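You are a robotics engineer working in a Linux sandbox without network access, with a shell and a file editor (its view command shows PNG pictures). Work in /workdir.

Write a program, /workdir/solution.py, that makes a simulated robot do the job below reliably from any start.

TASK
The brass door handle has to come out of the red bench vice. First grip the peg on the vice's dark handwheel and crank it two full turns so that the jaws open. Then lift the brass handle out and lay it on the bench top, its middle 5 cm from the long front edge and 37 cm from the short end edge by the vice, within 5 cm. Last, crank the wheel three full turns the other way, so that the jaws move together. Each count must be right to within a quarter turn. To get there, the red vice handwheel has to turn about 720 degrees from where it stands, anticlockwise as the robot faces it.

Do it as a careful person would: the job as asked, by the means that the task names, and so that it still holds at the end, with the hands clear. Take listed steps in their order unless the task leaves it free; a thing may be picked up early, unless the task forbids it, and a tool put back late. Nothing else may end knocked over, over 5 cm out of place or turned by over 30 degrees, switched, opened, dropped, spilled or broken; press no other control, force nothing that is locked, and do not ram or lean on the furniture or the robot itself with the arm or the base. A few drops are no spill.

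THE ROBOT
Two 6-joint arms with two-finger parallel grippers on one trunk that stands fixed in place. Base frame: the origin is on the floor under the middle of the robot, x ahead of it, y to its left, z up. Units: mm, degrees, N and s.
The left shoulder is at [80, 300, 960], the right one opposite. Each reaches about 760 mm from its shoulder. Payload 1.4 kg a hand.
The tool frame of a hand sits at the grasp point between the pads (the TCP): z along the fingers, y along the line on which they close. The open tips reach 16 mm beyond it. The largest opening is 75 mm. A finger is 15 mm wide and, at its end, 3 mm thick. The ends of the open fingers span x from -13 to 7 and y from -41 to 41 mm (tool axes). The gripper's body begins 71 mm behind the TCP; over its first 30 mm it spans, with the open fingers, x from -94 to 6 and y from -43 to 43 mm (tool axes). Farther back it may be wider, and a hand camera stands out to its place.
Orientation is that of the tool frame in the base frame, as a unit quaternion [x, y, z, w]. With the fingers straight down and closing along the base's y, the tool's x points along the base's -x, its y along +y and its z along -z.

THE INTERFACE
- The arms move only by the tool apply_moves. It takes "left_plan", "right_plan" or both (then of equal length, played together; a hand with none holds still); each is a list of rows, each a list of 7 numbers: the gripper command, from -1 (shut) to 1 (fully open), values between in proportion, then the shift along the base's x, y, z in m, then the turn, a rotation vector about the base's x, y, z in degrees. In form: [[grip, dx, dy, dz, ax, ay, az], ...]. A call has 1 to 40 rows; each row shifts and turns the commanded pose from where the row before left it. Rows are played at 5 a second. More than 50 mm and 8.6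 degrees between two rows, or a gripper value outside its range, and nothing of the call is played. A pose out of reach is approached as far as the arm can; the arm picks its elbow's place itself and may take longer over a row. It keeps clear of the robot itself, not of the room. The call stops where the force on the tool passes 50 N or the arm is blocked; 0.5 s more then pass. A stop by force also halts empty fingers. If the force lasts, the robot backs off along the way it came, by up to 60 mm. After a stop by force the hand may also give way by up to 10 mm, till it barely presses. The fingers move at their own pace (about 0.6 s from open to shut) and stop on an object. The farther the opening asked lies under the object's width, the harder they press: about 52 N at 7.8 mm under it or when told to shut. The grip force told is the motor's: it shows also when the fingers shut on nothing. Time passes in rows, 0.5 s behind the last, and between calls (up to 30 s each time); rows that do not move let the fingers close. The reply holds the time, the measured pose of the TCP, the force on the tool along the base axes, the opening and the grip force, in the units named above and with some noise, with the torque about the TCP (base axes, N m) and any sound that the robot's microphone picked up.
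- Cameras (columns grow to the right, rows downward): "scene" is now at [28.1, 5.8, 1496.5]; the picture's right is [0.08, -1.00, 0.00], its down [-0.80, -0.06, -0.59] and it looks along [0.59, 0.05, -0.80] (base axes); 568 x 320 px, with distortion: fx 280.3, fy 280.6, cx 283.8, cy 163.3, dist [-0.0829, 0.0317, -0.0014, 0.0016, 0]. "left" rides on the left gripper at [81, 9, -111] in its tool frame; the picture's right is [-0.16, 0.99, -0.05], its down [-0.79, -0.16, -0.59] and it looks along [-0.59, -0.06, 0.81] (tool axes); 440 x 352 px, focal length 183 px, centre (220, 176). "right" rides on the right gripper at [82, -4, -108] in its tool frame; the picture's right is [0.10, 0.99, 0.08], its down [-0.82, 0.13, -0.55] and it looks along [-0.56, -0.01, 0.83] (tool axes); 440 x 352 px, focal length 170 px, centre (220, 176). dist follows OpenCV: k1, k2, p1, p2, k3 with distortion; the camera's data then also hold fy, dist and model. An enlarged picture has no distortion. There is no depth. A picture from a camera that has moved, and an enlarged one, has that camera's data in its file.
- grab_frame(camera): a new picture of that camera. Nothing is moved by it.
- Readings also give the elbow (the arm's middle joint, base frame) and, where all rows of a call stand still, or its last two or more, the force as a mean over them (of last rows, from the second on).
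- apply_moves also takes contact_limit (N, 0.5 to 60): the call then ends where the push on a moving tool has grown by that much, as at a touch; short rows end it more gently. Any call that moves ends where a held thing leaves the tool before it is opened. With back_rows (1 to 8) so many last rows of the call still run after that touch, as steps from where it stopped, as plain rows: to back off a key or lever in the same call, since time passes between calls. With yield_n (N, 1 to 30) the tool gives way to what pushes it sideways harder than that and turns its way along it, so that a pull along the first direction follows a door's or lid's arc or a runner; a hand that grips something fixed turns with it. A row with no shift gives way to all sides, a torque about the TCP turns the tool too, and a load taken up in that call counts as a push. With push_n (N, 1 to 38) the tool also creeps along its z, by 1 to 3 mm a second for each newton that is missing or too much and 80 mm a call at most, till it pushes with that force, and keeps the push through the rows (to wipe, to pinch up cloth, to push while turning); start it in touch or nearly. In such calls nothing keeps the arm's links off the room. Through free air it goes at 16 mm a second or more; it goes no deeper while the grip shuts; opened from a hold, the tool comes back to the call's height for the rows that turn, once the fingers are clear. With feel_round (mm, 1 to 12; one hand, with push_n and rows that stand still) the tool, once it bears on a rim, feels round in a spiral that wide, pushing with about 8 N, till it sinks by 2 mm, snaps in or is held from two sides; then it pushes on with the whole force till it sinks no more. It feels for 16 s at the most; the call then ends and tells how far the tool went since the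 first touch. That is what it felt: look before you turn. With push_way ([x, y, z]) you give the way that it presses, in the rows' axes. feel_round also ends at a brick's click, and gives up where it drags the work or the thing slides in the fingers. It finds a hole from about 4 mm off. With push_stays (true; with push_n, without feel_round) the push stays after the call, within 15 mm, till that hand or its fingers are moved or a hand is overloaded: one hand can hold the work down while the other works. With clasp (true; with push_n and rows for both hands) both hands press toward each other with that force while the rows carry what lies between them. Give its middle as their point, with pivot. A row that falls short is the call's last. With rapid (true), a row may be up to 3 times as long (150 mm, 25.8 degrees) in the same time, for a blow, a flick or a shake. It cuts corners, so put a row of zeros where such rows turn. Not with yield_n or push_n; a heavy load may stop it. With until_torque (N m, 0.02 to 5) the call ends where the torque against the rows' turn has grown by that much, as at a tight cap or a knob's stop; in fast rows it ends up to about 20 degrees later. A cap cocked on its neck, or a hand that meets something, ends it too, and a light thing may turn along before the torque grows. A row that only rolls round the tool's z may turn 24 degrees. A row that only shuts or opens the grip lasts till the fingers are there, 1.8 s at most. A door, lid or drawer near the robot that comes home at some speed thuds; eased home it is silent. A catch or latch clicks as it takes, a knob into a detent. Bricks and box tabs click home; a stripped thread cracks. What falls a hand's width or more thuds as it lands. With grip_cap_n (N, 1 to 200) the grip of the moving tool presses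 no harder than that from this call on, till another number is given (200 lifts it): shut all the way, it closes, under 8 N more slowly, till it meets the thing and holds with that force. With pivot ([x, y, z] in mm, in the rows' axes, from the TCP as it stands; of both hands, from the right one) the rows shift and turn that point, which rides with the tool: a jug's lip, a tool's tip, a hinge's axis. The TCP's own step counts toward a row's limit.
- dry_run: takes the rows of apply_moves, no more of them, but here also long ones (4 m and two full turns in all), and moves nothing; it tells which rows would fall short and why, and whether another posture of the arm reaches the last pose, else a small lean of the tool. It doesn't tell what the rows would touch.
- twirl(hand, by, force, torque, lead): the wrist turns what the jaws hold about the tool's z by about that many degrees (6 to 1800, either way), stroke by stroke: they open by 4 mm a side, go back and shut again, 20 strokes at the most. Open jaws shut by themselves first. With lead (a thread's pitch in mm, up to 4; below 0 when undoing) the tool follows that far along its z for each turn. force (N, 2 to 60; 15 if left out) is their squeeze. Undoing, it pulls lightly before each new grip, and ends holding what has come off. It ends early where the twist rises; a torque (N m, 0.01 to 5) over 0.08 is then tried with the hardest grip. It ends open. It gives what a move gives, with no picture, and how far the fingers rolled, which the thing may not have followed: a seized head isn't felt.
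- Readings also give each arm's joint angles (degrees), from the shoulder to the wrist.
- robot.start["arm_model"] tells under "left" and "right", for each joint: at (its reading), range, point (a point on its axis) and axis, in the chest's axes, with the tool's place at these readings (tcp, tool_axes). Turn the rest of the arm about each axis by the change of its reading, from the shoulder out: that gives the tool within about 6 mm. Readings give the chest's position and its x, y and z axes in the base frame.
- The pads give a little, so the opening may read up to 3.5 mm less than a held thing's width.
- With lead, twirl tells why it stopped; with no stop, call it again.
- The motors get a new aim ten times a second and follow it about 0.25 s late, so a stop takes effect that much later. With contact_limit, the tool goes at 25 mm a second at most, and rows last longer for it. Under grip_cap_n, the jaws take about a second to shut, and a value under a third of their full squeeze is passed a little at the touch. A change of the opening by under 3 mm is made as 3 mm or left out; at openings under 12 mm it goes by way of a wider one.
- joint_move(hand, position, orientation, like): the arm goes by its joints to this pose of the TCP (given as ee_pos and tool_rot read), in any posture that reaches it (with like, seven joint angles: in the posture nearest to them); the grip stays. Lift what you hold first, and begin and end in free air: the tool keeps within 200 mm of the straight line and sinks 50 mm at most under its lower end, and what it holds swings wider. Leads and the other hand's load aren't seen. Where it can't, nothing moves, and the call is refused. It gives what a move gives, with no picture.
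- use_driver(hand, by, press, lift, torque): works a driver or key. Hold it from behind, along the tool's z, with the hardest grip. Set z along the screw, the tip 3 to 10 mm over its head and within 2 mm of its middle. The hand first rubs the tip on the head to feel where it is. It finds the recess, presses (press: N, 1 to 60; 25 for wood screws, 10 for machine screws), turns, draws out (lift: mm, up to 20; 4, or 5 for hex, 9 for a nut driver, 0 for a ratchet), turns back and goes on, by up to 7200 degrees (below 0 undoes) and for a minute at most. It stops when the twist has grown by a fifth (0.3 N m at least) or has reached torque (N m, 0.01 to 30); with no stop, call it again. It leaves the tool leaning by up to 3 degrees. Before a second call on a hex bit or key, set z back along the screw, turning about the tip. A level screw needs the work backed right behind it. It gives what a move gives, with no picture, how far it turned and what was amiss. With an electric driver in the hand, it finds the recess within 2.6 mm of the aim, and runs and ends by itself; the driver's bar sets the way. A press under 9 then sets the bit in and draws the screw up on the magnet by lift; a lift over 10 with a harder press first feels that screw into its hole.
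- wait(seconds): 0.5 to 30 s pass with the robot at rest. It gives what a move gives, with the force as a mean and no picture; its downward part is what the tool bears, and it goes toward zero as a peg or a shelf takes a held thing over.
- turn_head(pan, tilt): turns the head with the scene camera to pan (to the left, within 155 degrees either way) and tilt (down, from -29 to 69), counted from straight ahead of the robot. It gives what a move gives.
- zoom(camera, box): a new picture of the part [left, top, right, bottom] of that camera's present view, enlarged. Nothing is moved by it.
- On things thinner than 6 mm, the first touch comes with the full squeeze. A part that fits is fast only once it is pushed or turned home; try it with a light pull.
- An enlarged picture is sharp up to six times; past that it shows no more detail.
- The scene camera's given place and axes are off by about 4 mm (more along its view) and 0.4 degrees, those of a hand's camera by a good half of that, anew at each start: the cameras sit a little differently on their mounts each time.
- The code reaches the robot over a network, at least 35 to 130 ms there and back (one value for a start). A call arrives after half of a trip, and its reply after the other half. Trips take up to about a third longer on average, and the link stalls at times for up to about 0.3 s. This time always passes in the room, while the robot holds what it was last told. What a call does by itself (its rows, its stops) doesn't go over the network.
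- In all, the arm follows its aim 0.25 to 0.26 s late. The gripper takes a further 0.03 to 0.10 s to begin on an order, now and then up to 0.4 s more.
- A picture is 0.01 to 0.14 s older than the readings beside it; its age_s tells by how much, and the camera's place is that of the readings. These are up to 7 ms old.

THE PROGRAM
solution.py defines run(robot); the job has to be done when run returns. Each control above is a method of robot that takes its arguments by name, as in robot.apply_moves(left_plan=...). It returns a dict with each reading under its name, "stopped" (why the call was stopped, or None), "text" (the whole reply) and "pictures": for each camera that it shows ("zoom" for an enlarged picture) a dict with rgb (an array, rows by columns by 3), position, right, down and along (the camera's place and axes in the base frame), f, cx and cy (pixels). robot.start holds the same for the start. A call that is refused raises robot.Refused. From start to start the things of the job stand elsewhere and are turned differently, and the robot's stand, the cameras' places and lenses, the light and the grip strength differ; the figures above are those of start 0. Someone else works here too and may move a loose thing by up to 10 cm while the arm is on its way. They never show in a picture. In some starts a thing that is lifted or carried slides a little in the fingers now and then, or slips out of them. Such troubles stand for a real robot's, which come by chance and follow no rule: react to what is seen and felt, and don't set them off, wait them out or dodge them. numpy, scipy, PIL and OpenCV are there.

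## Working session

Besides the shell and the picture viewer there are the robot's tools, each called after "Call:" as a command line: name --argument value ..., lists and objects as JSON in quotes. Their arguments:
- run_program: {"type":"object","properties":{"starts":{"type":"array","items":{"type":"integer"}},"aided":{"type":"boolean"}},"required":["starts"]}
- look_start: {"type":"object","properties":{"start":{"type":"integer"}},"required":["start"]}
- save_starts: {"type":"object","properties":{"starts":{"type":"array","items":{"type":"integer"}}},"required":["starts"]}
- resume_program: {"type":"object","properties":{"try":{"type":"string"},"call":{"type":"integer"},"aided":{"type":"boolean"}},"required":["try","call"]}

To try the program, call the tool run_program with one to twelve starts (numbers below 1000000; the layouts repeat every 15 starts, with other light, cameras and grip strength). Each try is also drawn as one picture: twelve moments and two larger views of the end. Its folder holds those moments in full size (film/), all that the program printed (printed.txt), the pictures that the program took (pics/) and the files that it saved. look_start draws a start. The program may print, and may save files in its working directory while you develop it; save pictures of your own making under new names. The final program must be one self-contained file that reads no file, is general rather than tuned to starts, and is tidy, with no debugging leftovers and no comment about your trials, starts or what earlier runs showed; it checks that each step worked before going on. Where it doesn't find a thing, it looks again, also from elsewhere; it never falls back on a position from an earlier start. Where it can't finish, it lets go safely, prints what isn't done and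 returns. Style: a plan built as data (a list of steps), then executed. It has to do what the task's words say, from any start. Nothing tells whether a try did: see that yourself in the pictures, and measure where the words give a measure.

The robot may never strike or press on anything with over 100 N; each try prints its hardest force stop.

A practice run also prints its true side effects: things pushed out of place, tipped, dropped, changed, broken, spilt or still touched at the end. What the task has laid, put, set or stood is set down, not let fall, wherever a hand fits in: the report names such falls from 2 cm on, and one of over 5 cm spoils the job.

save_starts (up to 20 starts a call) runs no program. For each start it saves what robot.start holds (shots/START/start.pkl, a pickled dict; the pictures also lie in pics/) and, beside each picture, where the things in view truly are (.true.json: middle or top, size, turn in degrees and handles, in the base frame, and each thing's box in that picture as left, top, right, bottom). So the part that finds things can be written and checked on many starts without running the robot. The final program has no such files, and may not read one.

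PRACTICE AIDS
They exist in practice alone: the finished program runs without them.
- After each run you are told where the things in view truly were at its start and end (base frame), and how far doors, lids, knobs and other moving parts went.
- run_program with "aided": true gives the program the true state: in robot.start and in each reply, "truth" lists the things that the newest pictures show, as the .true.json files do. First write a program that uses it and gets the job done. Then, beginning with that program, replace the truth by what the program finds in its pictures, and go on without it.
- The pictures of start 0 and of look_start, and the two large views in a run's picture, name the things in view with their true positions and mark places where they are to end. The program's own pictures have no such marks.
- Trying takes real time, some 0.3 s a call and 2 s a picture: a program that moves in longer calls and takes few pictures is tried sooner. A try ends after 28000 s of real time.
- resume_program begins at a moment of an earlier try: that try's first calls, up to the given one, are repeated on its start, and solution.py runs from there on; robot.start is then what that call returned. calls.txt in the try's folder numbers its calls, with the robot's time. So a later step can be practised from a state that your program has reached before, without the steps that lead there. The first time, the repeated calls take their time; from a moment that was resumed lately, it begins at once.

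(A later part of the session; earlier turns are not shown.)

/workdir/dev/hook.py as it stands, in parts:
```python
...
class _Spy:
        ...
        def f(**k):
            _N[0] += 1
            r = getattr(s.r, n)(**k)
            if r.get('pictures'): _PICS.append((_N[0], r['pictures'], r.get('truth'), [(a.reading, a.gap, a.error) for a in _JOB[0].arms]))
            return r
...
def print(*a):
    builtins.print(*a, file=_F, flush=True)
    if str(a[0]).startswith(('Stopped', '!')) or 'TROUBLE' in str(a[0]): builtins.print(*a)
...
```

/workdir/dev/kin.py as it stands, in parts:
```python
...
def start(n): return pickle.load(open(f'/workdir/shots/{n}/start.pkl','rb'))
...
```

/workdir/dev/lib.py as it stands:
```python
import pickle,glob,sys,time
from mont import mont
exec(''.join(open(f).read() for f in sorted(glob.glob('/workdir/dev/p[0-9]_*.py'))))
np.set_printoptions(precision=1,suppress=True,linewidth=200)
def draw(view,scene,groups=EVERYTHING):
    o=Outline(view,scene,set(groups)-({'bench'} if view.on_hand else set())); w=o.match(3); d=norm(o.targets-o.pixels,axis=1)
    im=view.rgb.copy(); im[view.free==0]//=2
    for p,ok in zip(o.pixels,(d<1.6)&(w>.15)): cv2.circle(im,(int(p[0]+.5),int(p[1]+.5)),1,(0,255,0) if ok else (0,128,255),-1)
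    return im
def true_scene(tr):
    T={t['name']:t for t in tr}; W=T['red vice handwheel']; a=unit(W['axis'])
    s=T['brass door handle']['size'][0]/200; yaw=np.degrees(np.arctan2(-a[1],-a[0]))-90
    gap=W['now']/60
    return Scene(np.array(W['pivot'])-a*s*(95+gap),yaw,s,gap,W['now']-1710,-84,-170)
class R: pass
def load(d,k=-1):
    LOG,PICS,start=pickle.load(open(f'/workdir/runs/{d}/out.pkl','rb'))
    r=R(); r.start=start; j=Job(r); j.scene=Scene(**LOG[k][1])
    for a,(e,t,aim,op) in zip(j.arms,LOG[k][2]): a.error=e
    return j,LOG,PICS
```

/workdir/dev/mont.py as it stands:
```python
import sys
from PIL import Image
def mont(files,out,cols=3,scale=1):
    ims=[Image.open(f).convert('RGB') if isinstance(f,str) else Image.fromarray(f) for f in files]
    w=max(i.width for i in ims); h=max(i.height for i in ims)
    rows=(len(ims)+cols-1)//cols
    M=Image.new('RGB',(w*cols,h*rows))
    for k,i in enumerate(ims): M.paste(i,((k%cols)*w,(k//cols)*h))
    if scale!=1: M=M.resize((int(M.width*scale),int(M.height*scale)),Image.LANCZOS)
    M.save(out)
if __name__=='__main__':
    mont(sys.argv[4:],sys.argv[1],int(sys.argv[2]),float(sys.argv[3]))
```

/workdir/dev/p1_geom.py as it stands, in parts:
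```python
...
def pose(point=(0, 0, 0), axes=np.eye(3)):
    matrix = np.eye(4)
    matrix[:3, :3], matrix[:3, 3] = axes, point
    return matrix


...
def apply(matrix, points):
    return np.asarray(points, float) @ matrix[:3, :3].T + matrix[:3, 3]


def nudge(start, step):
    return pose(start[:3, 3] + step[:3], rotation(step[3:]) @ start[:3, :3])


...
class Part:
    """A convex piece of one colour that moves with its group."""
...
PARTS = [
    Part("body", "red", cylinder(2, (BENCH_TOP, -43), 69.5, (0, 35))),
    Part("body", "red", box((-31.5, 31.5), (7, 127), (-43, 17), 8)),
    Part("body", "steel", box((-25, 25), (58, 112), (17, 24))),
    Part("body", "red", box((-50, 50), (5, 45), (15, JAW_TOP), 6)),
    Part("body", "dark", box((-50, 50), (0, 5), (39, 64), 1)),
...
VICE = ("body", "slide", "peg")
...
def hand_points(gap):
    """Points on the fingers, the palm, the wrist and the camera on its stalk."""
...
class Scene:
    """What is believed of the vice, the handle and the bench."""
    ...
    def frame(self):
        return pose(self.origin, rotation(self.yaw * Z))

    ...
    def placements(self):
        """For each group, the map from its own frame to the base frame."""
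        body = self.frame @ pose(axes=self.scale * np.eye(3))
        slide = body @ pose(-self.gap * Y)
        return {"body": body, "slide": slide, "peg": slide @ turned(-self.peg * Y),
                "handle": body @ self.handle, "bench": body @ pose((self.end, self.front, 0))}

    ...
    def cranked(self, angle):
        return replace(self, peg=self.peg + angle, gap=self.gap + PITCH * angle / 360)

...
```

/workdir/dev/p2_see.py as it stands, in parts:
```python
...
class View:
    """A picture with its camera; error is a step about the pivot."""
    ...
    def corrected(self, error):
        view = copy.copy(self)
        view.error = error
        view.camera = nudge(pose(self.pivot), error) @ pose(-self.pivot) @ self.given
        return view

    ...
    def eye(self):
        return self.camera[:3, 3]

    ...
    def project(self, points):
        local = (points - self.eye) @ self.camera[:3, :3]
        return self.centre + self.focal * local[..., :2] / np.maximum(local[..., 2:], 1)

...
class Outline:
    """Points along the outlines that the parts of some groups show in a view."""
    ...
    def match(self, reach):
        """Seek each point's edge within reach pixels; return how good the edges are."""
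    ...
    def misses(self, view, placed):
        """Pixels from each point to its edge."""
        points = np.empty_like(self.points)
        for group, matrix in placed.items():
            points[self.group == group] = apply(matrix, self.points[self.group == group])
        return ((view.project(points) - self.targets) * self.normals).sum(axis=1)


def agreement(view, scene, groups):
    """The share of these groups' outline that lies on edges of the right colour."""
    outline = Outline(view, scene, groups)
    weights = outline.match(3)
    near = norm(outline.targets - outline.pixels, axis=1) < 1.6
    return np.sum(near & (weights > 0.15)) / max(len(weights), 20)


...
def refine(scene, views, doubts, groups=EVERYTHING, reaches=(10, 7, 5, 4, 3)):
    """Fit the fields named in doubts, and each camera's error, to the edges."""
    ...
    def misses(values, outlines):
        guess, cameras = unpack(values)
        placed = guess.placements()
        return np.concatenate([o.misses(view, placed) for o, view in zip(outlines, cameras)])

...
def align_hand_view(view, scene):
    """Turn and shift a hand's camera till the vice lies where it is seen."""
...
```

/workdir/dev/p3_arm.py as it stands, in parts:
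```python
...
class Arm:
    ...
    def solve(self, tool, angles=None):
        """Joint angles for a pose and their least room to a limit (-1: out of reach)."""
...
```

View /tmp/m1.png

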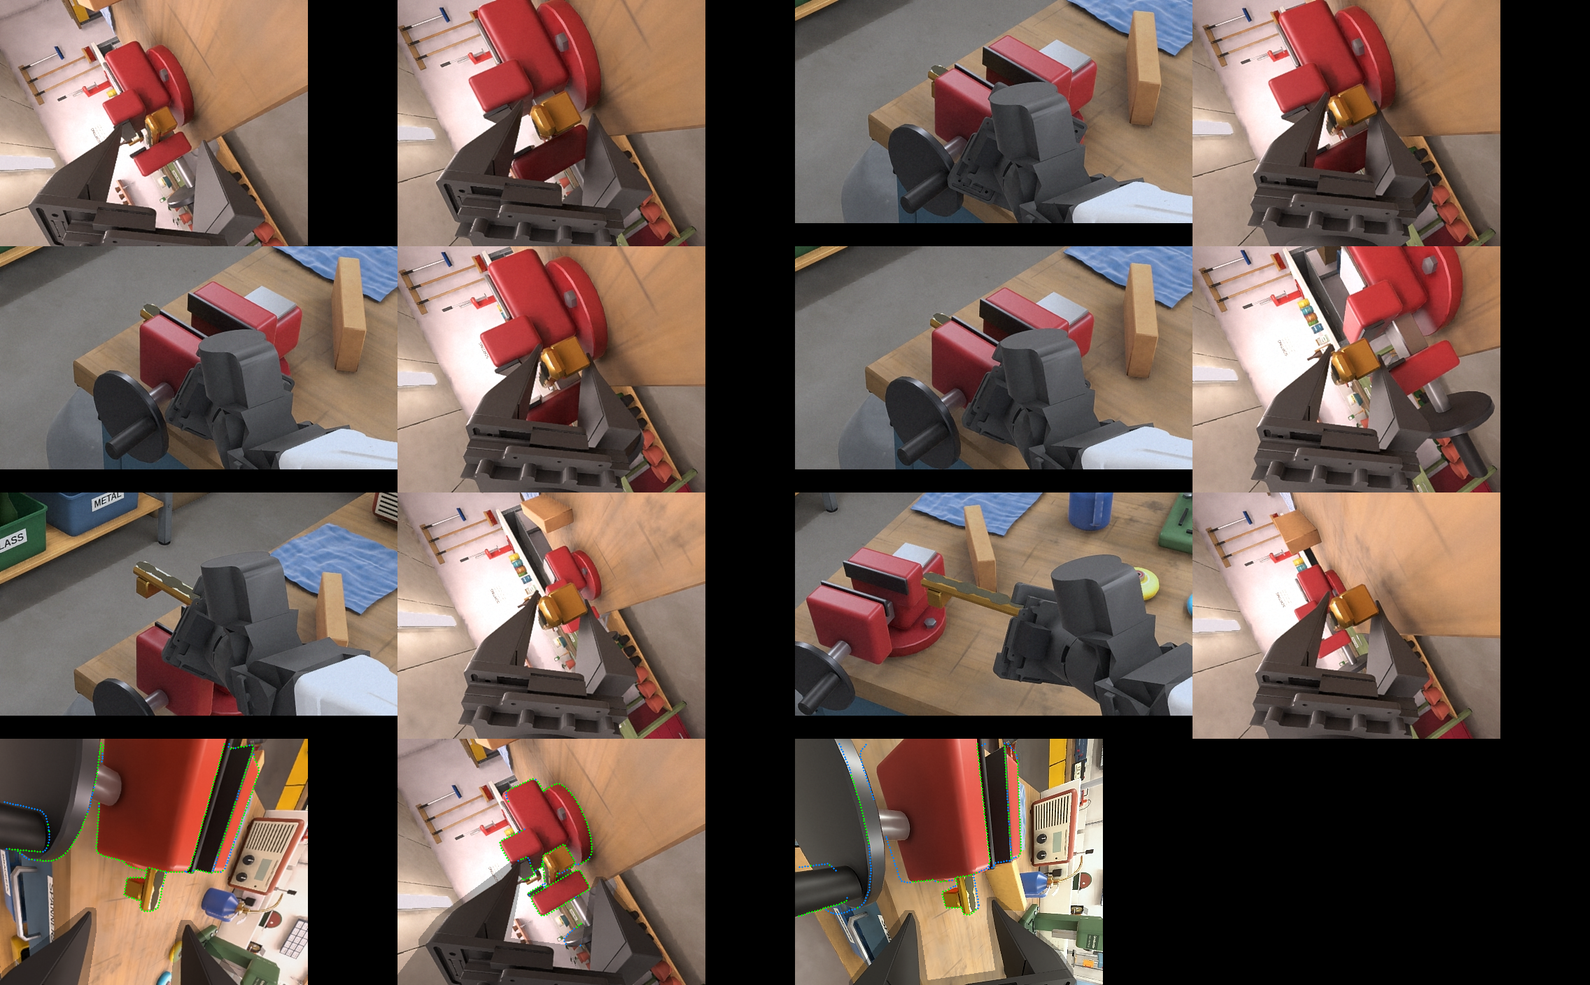

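```bash
cd /workdir/dev; cat > t5.py <<'E'
from lib import *
ims=[]
for d,ks in (('010_start0',(48,79,97)),('010_start1',(48,78)),('010_start14',(54,))):
    j,LOG,PICS=load(d)
    for n,p,tr,arms in PICS:
        if n in ks:
            v=View(p['zoom']); rd,gap,err=arms[0 if d.endswith('14') else 1]; t=nudge(rd,err)
            im=cv2.resize(np.uint8(255*(v.rgb/255)**.6),None,fx=2,fy=2,interpolation=cv2.INTER_CUBIC)
            P=v.project(apply(t,hand_points(gap)))
            for q in P: cv2.circle(im,(int(2*q[0]+1),int(2*q[1]+1)),2,(0,255,0),-1)
            c=(2*v.project(apply(t,(-20,0,-60)))).astype(int); im=np.pad(im,((400,400),(400,400),(0,0)))[c[1]+150:c[1]+650,c[0]+100:c[0]+700]
            ims.append(im); print(d,n,gap)
    print([n for n,*_ in PICS])
mont(ims,'/tmp/a.png',3,.9)
E
python3 t5.py
```

```text
010_start0 48 64.0
010_start0 79 42.0
010_start0 97 42.0
[2, 3, 6, 9, 35, 36, 39, 47, 48, 51, 52, 60, 61, 69, 70, 76, 78, 79, 85, 86, 94, 96, 97, 102, 104]
010_start1 48 63.9
010_start1 78 42.1
[1, 4, 7, 33, 34, 37, 47, 48, 51, 52, 60, 61, 67, 68, 75, 77, 78, 82, 83, 91, 92, 97, 99]
010_start14 54 64.0
[2, 3, 6, 9, 44, 45, 48, 53, 54, 57, 58, 66, 67, 71, 72, 75, 76, 79, 81, 82, 85, 86, 91, 93]
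```

View /tmp/a.png

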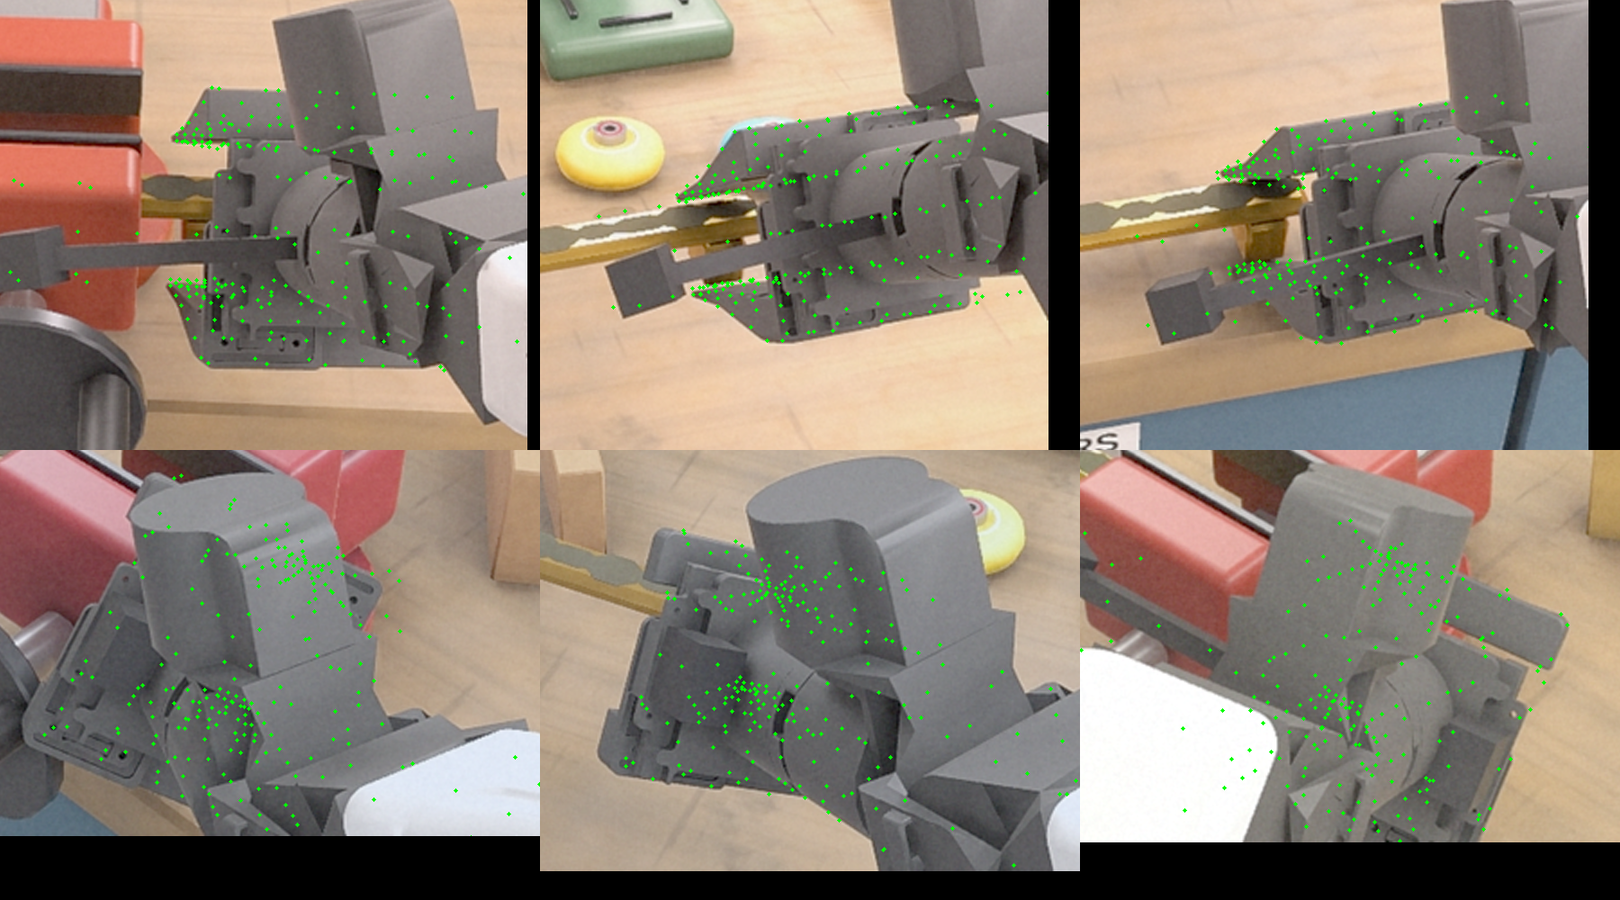

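Call:
save_starts --starts '[100,101,102,103,104,105,106,107,108,109,110,111,112,113,114,119,134,149,120,125]'

```text
shots/100: start.pkl, pics/000_scene.true.json, pics/000_right.true.json, pics/000_left.true.json
shots/101: start.pkl, pics/000_scene.true.json, pics/000_right.true.json, pics/000_left.true.json
shots/102: start.pkl, pics/000_scene.true.json, pics/000_right.true.json, pics/000_left.true.json
shots/103: start.pkl, pics/000_scene.true.json, pics/000_right.true.json, pics/000_left.true.json
shots/104: start.pkl, pics/000_scene.true.json, pics/000_right.true.json, pics/000_left.true.json
shots/105: start.pkl, pics/000_scene.true.json, pics/000_right.true.json, pics/000_left.true.json
shots/106: start.pkl, pics/000_scene.true.json, pics/000_right.true.json, pics/000_left.true.json
shots/107: start.pkl, pics/000_scene.true.json, pics/000_right.true.json, pics/000_left.true.json
shots/108: start.pkl, pics/000_scene.true.json, pics/000_right.true.json, pics/000_left.true.json
shots/109: start.pkl, pics/000_scene.true.json, pics/000_right.true.json, pics/000_left.true.json
shots/110: start.pkl, pics/000_scene.true.json, pics/000_right.true.json, pics/000_left.true.json
shots/111: start.pkl, pics/000_scene.true.json, pics/000_right.true.json, pics/000_left.true.json
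shots/112: start.pkl, pics/000_scene.true.json, pics/000_right.true.json, pics/000_left.true.json
shots/113: start.pkl, pics/000_scene.true.json, pics/000_right.true.json, pics/000_left.true.json
shots/114: start.pkl, pics/000_scene.true.json, pics/000_right.true.json, pics/000_left.true.json
shots/119: start.pkl, pics/000_scene.true.json, pics/000_right.true.json, pics/000_left.true.json
shots/134: start.pkl, pics/000_scene.true.json, pics/000_right.true.json, pics/000_left.true.json
start 149: the simulator could not run this start; take another
shots/120: start.pkl, pics/000_scene.true.json, pics/000_right.true.json, pics/000_left.true.json
shots/125: start.pkl, pics/000_scene.true.json, pics/000_right.true.json, pics/000_left.true.json
```

```bash
cd /workdir/dev; cat > t6.py <<'E'
from lib import *
import json,os
for n in sorted((int(x) for x in os.listdir('/workdir/shots')),key=lambda n:(n%15,n)):
    try: tr=json.load(open(f'/workdir/shots/{n}/pics/000_scene.true.json'))['things']
    except Exception: continue
    T={t['name']:t for t in tr}
    try:
        s=true_scene(tr); W=T['red vice handwheel']; H=T['brass door handle']; f=lambda p:(np.array(p)-W['pivot'])@s.frame[:3,:3]
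        print(n%15,n,W['pivot'],round(s.yaw),W['now'],H['size'],H['tilt'],f(H['centre']),f(W['handles'][0]),f(T['red vice jaw']['centre']) if 'red vice jaw' in T else '')
    except KeyError as e: print(n%15,n,'missing',e)
E
python3 t6.py
```

```text
0 0 [557.0, 84.0, 942.0] -86 1740.0 [200.0, 28.0, 34.0] 0 [  0.2 103.2  10. ] [ 36.3 -39.6  21. ] [-0.5 93.3 18. ]
0 15 [557.0, 84.0, 942.0] -86 1740.0 [200.0, 28.0, 34.0] 0 [ -0.8 103.3  10. ] [ 36.3 -39.6  21. ] [-0.5 93.3 18. ]
0 105 [557.0, 84.0, 942.0] -86 1740.0 [200.0, 28.0, 34.0] 0 [  0.1 102.2  10. ] [ 36.3 -39.6  21. ] [-0.5 93.3 18. ]
0 120 [557.0, 84.0, 942.0] -86 1740.0 [200.0, 28.0, 34.0] 0 [ -0.7 104.3  10. ] [ 36.3 -39.6  21. ] [-0.5 93.3 18. ]
1 1 [626.0, -22.0, 939.0] -138 1740.0 [200.0, 28.0, 34.0] 0 [ -0.2 104.1  10. ] [ 36.7 -39.9  21. ] [-0.4 93.4 17. ]
1 16 [626.0, -22.0, 939.0] -138 1740.0 [200.0, 28.0, 34.0] 0 [ -0.2 104.1  10. ] [ 36.7 -39.9  21. ] [-0.4 93.4 17. ]
1 106 [626.0, -22.0, 939.0] -138 1740.0 [200.0, 28.0, 34.0] 0 [ -0.2 104.1  10. ] [ 36.7 -39.9  21. ] [-0.4 93.4 17. ]
2 2 [654.0, 2.0, 941.0] -136 1740.0 [200.0, 28.0, 34.0] 0 [ -0.1 102.6  10. ] [ 36.2 -40.3  21. ] 
2 17 [654.0, 2.0, 941.0] -136 1740.0 [200.0, 28.0, 34.0] 0 [ -0.1 102.6  10. ] [ 36.2 -40.3  21. ] 
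2 107 [654.0, 2.0, 941.0] -136 1740.0 [200.0, 28.0, 34.0] 0 [ -0.1 102.6  10. ] [ 36.2 -40.3  21. ] 
3 3 [604.0, 75.0, 960.0] -131 1740.0 [204.0, 29.0, 35.0] 0 [  0.3 104.2  10. ] [ 37.9 -41.3  21. ] [ 0.3 95.  17. ]
3 18 [604.0, 75.0, 960.0] -131 1740.0 [204.0, 29.0, 35.0] 0 [  0.4 105.6  10. ] [ 37.9 -41.3  21. ] [ 0.3 95.  17. ]
3 108 [604.0, 75.0, 960.0] -131 1740.0 [204.0, 29.0, 35.0] 0 [  0.4 105.6  10. ] [ 37.9 -41.3  21. ] [ 0.3 95.  17. ]
4 4 [656.0, 16.0, 963.0] -136 1740.0 [204.0, 28.0, 35.0] 0 [  0.6 105.4  10. ] [ 36.6 -41.2  22. ] 
4 19 [656.0, 16.0, 963.0] -136 1740.0 [204.0, 28.0, 35.0] 0 [  0.6 106.8  10. ] [ 36.6 -41.2  22. ] 
4 109 [656.0, 16.0, 963.0] -136 1740.0 [204.0, 28.0, 35.0] 0 [  0.7 104.   10. ] [ 36.6 -41.2  22. ] 
5 5 [568.0, 129.0, 951.0] -96 1740.0 [204.0, 29.0, 35.0] 0 [ -0.7 105.6  10. ] [ 37.7 -40.1  22. ] [-0.6 95.5 18. ]
5 110 [568.0, 129.0, 951.0] -96 1740.0 [204.0, 29.0, 35.0] 0 [  0.1 107.7  10. ] [ 37.7 -40.1  22. ] [-0.6 95.5 18. ]
5 125 [568.0, 129.0, 951.0] -96 1740.0 [204.0, 29.0, 35.0] 0 [ -0.4 103.6  10. ] [ 37.7 -40.1  22. ] [-0.6 95.5 18. ]
6 6 [650.0, 3.0, 944.0] -139 1740.0 [200.0, 28.0, 34.0] 0 [ -0.2 102.7  10. ] [ 36.6 -40.2  21. ] 
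6 111 [650.0, 3.0, 944.0] -139 1740.0 [200.0, 28.0, 34.0] 0 [ -0.3 104.1  10. ] [ 36.6 -40.2  21. ] 
7 7 [631.0, 59.0, 950.0] -128 1740.0 [200.0, 28.0, 34.0] 0 [ -0.3 103.2  10. ] [ 35.9 -40.4  21. ] [-0.  93.2 17. ]
7 112 [631.0, 59.0, 950.0] -128 1740.0 [200.0, 28.0, 34.0] 0 [  0.3 102.4  10. ] [ 35.9 -40.4  21. ] [-0.  93.2 17. ]
8 8 [652.0, -11.0, 964.0] -138 1740.0 [204.0, 29.0, 35.0] 0 [ -0.3 105.5  10. ] [ 36.7 -41.4  21. ] 
8 113 [652.0, -11.0, 964.0] -138 1740.0 [204.0, 29.0, 35.0] 0 [  0.5 104.8  10. ] [ 36.7 -41.4  21. ] 
9 9 [619.0, 22.0, 955.0] -133 1740.0 [204.0, 29.0, 35.0] 0 [ -0.6 105.4  11. ] [ 36.3 -41.3  22. ] [-0.2 94.8 18. ]
9 114 [619.0, 22.0, 955.0] -133 1740.0 [204.0, 29.0, 35.0] 0 [ -0.6 105.4  11. ] [ 36.3 -41.3  22. ] [-0.2 94.8 18. ]
10 10 [570.0, 76.0, 952.0] -93 1740.0 [204.0, 29.0, 35.0] 0 [ -0.3 106.1  10. ] [ 37.1 -41.2  21. ] [ 0.2 95.1 17. ]
10 100 [570.0, 76.0, 952.0] -93 1740.0 [204.0, 29.0, 35.0] 0 [ -0.2 104.1  10. ] [ 37.1 -41.2  21. ] [ 0.2 95.1 17. ]
11 11 [604.0, 46.0, 945.0] -133 1740.0 [200.0, 28.0, 34.0] 0 [  0.2 104.   10. ] [ 36.8 -39.5  21. ] [-0.2 94.1 17. ]
11 101 [604.0, 46.0, 945.0] -133 1740.0 [200.0, 28.0, 34.0] 0 [ -0.5 104.7  10. ] [ 36.8 -39.5  21. ] [-0.2 94.1 17. ]
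12 12 [616.0, -80.0, 936.0] -142 1740.0 [200.0, 28.0, 34.0] 0 [ -0.2 101.   10. ] [ 35.9 -40.   21. ] [ 0.  93.2 17. ]
12 102 [616.0, -80.0, 936.0] -142 1740.0 [200.0, 28.0, 34.0] 0 [  0.3 103.2  10. ] [ 35.9 -40.   21. ] [ 0.  93.2 17. ]
13 13 [626.0, -45.0, 932.0] -142 1740.0 [200.0, 28.0, 34.0] 0 [ -0.3 102.4  10. ] [ 35.9 -40.   21. ] [ 0.  93.2 17. ]
13 103 [626.0, -45.0, 932.0] -142 1740.0 [200.0, 28.0, 34.0] 0 [ -0.5 103.9  10. ] [ 35.9 -40.   21. ] [ 0.  93.2 17. ]
14 14 [381.0, 515.0, 931.0] -91 1736.9 [200.0, 28.0, 34.0] 0 [ -0.1 104.   10. ] [ 36.8 -40.3  19. ] [ 0.1 93.  17. ]
14 104 [381.0, 515.0, 931.0] -91 1740.0 [200.0, 28.0, 34.0] 0 [ -0. 102.  10.] [ 35.8 -40.3  21. ] [ 0.1 93.  17. ]
14 119 [381.0, 515.0, 931.0] -91 1740.0 [200.0, 28.0, 34.0] 0 [ -0.1 103.   10. ] [ 35.8 -40.3  21. ] [ 0.1 93.  17. ]
14 134 [381.0, 515.0, 931.0] -91 1740.0 [200.0, 28.0, 34.0] 0 [ -0.1 104.   10. ] [ 35.8 -40.3  21. ] [ 0.1 93.  17. ]
```

```bash
cd /workdir/dev; cat > t7.py <<'E'
from lib import *
V=[]
def hv(z):
    r=z['read'];sd=z['side']; return View(z['pictures']['zoom'],pose(r[sd+'_ee_pos'],Rotation.from_quat(r[sd+'_tool_rot']).as_matrix()),75)
for d in ('008_start15','008_start2','008_start25','008_start12'):
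    L=pickle.load(open(f'/workdir/runs/{d}/out.pkl','rb')); T=true_scene(L[0]['truth'])
    V.append((T,View(L[2]['pictures']['zoom'])))
    for z in L[3:]:
        if 'zoom' in z['pictures']: V.append((T,align_hand_view(hv(z),T)))
for d,head0,hand0,head1,hand1,ang in (('010_start0',[6],[9],[35,36,104],[39,47,69],716.7),('010_start1',[4],[7],[33,34,99],[37,47,67],720),('010_start14',[6],[9],[44,45],[48,53,66],722.6)):
    j,LOG,PICS=load(d); T=true_scene(j.robot.start['truth']); T1=T.cranked(ang)
    for n,p,tr,arms in PICS:
        if n in head0+head1: V.append((T if n in head0 else T1,View(p['zoom'])))
        if n in hand0+hand1:
            rd,gap,_=arms[0 if n in hand0 or d.endswith('14') else 1]; S=T if n in hand0 else T1
            V.append((S,align_hand_view(View(p['zoom'],rd,gap),S)))
out=[]
for S,v in V:
    _,(v,)=refine(S,[v],{},VICE,(7,5,4,3)); a=agreement(v,S,VICE); print(v.on_hand,v.error,round(a,2))
    if a>.45: out.append((dict(S.__dict__),v.__dict__))
pickle.dump(out,open('/tmp/views.pkl','wb'))
E
python3 t7.py | paste - - | cut -c1-150
cat > t8.py <<'E'
from lib import *
V=[]
for s,d in pickle.load(open('/tmp/views.pkl','rb')):
    v=View.__new__(View); v.__dict__=d; V.append([Scene(**s),v])
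NP=10; base=[p.points.copy() for p in PARTS[:NP]]; th=np.zeros((NP,6))
def part_of(o):
    d=np.array([np.abs((o.points@p.faces[:,:3].T+p.faces[:,3]).max(axis=1))+1e3*((o.group!=p.group)|(o.colour!=p.colour)) for p in PARTS[:NP]]); return d.argmin(axis=0)
for it in range(7):
    H=np.eye(NP*6)/1.5**2; g=H@th.ravel(); ag=[]
    for k in range(NP):  # symmetry / roundness
        cons=[] if k==9 else [[1,0,0,1,0,0]]
        if k in (8,9): cons+=[[0,0,1,0,0,1],[-1,0,1,1,0,-1]]
        if k==0: cons+=[[-1,1,0,1,-1,0],[0,0,1,0,0,0]]
        if k==4: cons+=[[0,1,0,0,0,0]]
        for c in cons:
            r=np.zeros(NP*6); r[6*k:6*k+6]=c; H+=1e4*np.outer(r,r); g+=1e4*r*(r@th.ravel())
    for e in V:
        S,v=e; _,(v,)=refine(S,[v],{},VICE,(6,4)); e[1]=v; ag.append(agreement(v,S,VICE))
        o=Outline(v,S,VICE); w=o.match(6)*.3; pl=S.placements(); m=o.misses(v,pl); w=w/(1+(m/(3 if it<3 else 1.5))**2)
        Jc=np.column_stack([(o.misses(v.corrected(v.error+1e-3*r*v.doubt),pl)-m)*1e3 for r in np.eye(6)])
        idx=part_of(o); J=np.zeros((len(m),NP*6)); P=o.points.copy()
        for ax in range(3):
            o.points=P+1e-3*np.eye(3)[ax]; dm=(o.misses(v,pl)-m)*1e3
            for k in range(NP):
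                lo,hi=PARTS[k].points[:,ax].min(),PARTS[k].points[:,ax].max(); u=(P[:,ax]-lo)/(hi-lo)
                J[:,6*k+ax]=dm*(1-u)*(idx==k); J[:,6*k+3+ax]=dm*u*(idx==k)
        A=Jc.T*w@Jc+np.eye(6); B=Jc.T*w@J; b=Jc.T*w@m+v.error/v.doubt
        H+=J.T*w@J-B.T@np.linalg.solve(A,B); g+=J.T*w@m-B.T@np.linalg.solve(A,b)
    th-=np.linalg.solve(H,g).reshape(NP,6); print(it,np.mean(ag).round(3),np.min(ag).round(2))
    for k in range(NP):
        lo,hi=base[k].min(0),base[k].max(0); u=(base[k]-lo)/(hi-lo); PARTS[k]=Part(PARTS[k].group,PARTS[k].colour,base[k]+(1-u)*th[k,:3]+u*th[k,3:])
for k in range(NP): print(k,PARTS[k].group,PARTS[k].colour,np.c_[PARTS[k].points.min(0),PARTS[k].points.max(0)].ravel(),th[k])
for S,v in V: print(v.error,round(agreement(v,S,VICE),2),end='; ')
mont([draw(v,S) for S,v in V[-16:]],'/tmp/a.png',4,.85)
E
python3 t8.py
```

```text
False [-1.6  0.3  1.5  0.1 -0.1  0.1] 0.79	True [-1.5  4.  -4.3  0.9  0.9  2.3] 0.94
True [-1.1  0.  -9.7  1.8  1.3  2. ] 0.93	True [ 3.3 -5.1 -8.9  1.2  1.7  1.3] 0.8
True [ 2.2  4.  -9.1  1.5  2.7  1.7] 0.79	True [ 0.6 -2.5  4.  -1.9 -0.   1.6] 0.81
False [ 0.   0.1  2.6  0.1 -0.2 -0. ] 0.68	True [-3.2 -1.  -0.6 -2.   0.8  1.1] 0.91
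True [-3.6 -3.3  1.2 -0.9  0.5  1.6] 0.92	True [-3.6 -5.1  5.7 -0.5  1.3  1.9] 0.83
True [-3.8  5.2 10.6 -3.2 -5.9  1.1] 0.77	True [-3.   5.8 12.7 -3.9 -5.6  1.5] 0.75
False [-0.7 -3.4  0.9 -0.3 -0.  -0.3] 0.88	True [ 2.5  7.5 -6.5 -0.  -0.1 -0. ] 0.96
True [-0.7 -4.3 -7.7  0.7  0.9 -0.3] 0.94	True [-1.8 -7.   3.5  0.5  0.8 -0.2] 0.75
True [-0.7  2.7 -8.5  0.2  1.7 -0. ] 0.72	True [-5.5  2.1 11.8 -0.3 -3.   0.7] 0.68
False [-1.6 -0.3  1.8 -0.1 -0.  -0. ] 0.74	True [  2.8   4.8 -11.4   1.9   1.2  -2.5] 0.9
True [ -3.9   6.7 -10.    1.7   1.4  -2.6] 0.95	True [-6.4 10.3 -6.3  2.   0.2 -2.7] 0.79
True [-0.  -1.1 -4.8 -1.2  0.1  1.1] 0.79	True [ 1.8 -3.3 -2.7 -2.1  1.   1.1] 0.77
False [ 1.3  0.9 -1.2  0.1  0.1  0. ] 0.8	True [ 2.   3.8 -5.3  1.7  0.7  2.1] 0.93
False [ 1.8  0.8 -2.3  0.1  0.2  0. ] 0.78	False [ 0.8  0.6 -2.2  0.1  0.1  0. ] 0.77
True [  6.5  -4.1 -13.7  -1.8  -2.1   0.1] 0.67	True [ 0.2 -1.9 -8.7 -1.5 -0.4  1.6] 0.81
True [  1.4  -3.9 -12.7  -1.4   0.2   2. ] 0.54	False [ 0.5 -0.2 -1.5  0.1  0.1  0.1] 0.67
False [ 2.6 -2.7 -1.1 -0.1 -0.  -0.2] 0.78	True [-4.  -0.2  7.3  1.4 -2.7  0.2] 0.94
False [ 4.3 -3.2 -1.5  0.  -0.  -0.3] 0.76	False [ 4.2 -3.2 -1.5  0.  -0.  -0.3] 0.76
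True [-6.6 -3.1  5.4  2.9  0.6 -1.8] 0.84	True [-8.2  1.9  4.9  3.3  0.9 -1.9] 0.8
True [-7.4  0.9  0.5  3.1 -0.1 -1.9] 0.75	False [-0.5 -1.5 -0.3 -0.2  0.1 -0.2] 0.28
False [ 1.9  1.2 -1.   0.1 -0.1  0.2] 0.72	True [  4.  -12.1  -8.9  -5.6   1.3   1.2] 0.93
False [ 2.8  1.1 -1.7  0.  -0.1  0.2] 0.64	False [ 2.8  1.1 -1.8  0.1 -0.1  0.2] 0.61
True [  4.3  -0.1 -20.9  -2.6   3.8   2.1] 0.82	True [  4.7  -1.9 -22.8  -2.5   2.7   1.6] 0.84
True [  2.5  -0.6 -22.8  -3.4   2.5   1.4] 0.71	
0 0.803 0.51
1 0.826 0.6
2 0.833 0.62
3 0.833 0.63
4 0.836 0.61
5 0.835 0.62
6 0.838 0.62
0 body red [-69.9  69.9 -34.6 105.2 -60.  -42.5] [-0.4 -0.1 -0.   0.4  0.7  0.5]
1 body red [-33.9  33.9   7.3 126.4 -40.3  23.4] [-2.4  0.3  2.7  2.4 -0.6  6.4]
2 body steel [-25.  25.  58. 112.  17.  24.] [0. 0. 0. 0. 0. 0.]
3 body red [-49.9  49.9   4.6  45.9  12.5  63.9] [ 0.1 -0.4 -2.5 -0.1  0.9 -1.1]
4 body dark [-50.   50.    0.    4.1  40.4  64.4] [-0.   0.   1.4  0.  -0.9  0.4]
5 slide dark [-50.1  50.1  -6.   -1.6  40.3  64.7] [-0.1 -1.   1.3  0.1 -1.6  0.7]
6 slide red [-50.1  50.1 -40.5  -5.4 -20.4  66.2] [-0.1 -0.5 -0.4  0.1 -0.4  1.2]
7 slide steel [-11.  11. -95.  50. -11.  11.] [0. 0. 0. 0. 0. 0.]
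8 slide dark [ -54.7   54.7 -105.8  -97.4  -54.7   54.7] [-0.2 -1.3 -0.2  0.2 -2.4  0.2]
9 peg dark [  32.9   52.  -161.  -104.2   -9.6    9.6] [ 0.9 -2.   0.4  0.  -0.2 -0.4]
[-3.3  0.2  2.4  0.1 -0.1  0.1] 0.84; [-4.4  4.1 -4.8  0.7  0.4  2.2] 0.95; [ -3.4  -0.1 -10.    1.7   1.1   1.9] 0.94; [ 1.1 -5.8 -8.5  0.9  1.6  1.3] 0.82; [ 0.3  6.7 -9.2  0.8  2.3  1.8] 0.88; [-0.6 -5.8  3.1 -0.9 -0.4  1.5] 0.86; [-1.6  1.7  3.8  0.1 -0.2 -0.1] 0.72; [-5.   1.6 -0.3 -2.3  0.8  1. ] 0.96; [-5.  -1.6  1.  -1.   0.5  1.5] 0.94; [-4.8 -2.6  5.7 -0.9  1.5  1.5] 0.8; [-5.7  2.2 11.2 -3.1 -6.2  1.6] 0.78; [-4.1  3.8 12.9 -3.6 -5.7  1.8] 0.79; [-1.6 -3.2  1.2 -0.3 -0.  -0.4] 0.81; [-0.2  8.1 -6.7 -0.1 -0.4 -0.2] 0.96; [-2.7 -4.4 -8.   0.7  0.8 -0.2] 0.94; [-4.2 -6.3  3.7 -0.2  0.7 -0.4] 0.84; [-2.3  6.1 -8.5 -0.5  1.3  0. ] 0.76; [-6.7 -0.4 11.8 -0.1 -3.4  0.7] 0.68; [-3.1  1.3  2.8 -0.1 -0.  -0.1] 0.77; [  1.4   7.5 -11.    1.7   1.2  -2.7] 0.92; [ -5.1   9.  -10.2   1.5   1.4  -2.9] 0.96; [-7.8 12.2 -5.6  1.3  1.  -2.7] 0.78; [-1.4 -3.4 -4.2 -1.2 -0.1  1.6] 0.78; [-0.1 -5.4 -4.  -1.5  0.1  1.4] 0.81; [ 0.6  0.9 -2.2  0.1  0.2  0.1] 0.82; [-0.1  3.5 -5.5  1.6  0.6  2.1] 0.95; [ 0.6  0.8 -2.9  0.1  0.1  0. ] 0.81; [ 0.4  0.8 -2.7  0.1  0.1  0. ] 0.84; [ 1.1 -4.2 -8.8 -1.4 -0.   1.8] 0.91; [-0.4 -2.1 -8.4 -1.4  1.   1.6] 0.83; [  2.1  -4.  -12.6  -1.6   0.7   2.1] 0.62; [ 0.5  0.2 -2.3  0.1  0.1  0. ] 0.76; [ 1.9 -1.3 -0.2 -0.  -0.  -0.3] 0.81; [-5.7  1.2  7.   1.3 -2.7  0.3] 0.94; [ 3.1 -1.6 -0.7  0.1 -0.  -0.4] 0.82; [ 3.  -1.6 -0.6  0.1 -0.  -0.4] 0.83; [-8.8 -3.5  3.8  3.3 -0.3 -1.9] 0.87; [-8.4  1.6  2.2  4.  -0.8 -1.7] 0.86; [-8.  -0.6  0.7  3.7 -0.  -1.5] 0.74; [ 1.1  1.1 -0.9  0.1 -0.1  0.2] 0.82; [  2.  -11.7  -9.   -5.8   1.3   1. ] 0.96; [ 2.   0.2 -0.8  0.1 -0.   0.3] 0.77;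 [ 2.2  0.1 -0.7  0.1 -0.   0.3] 0.73; [  3.5  -0.3 -22.7  -2.6   3.2   2.1] 0.86; [  4.1  -1.9 -22.2  -2.3   3.8   1.7] 0.87; [  2.2  -0.8 -22.2  -3.3   3.7   1.5] 0.81; 
```

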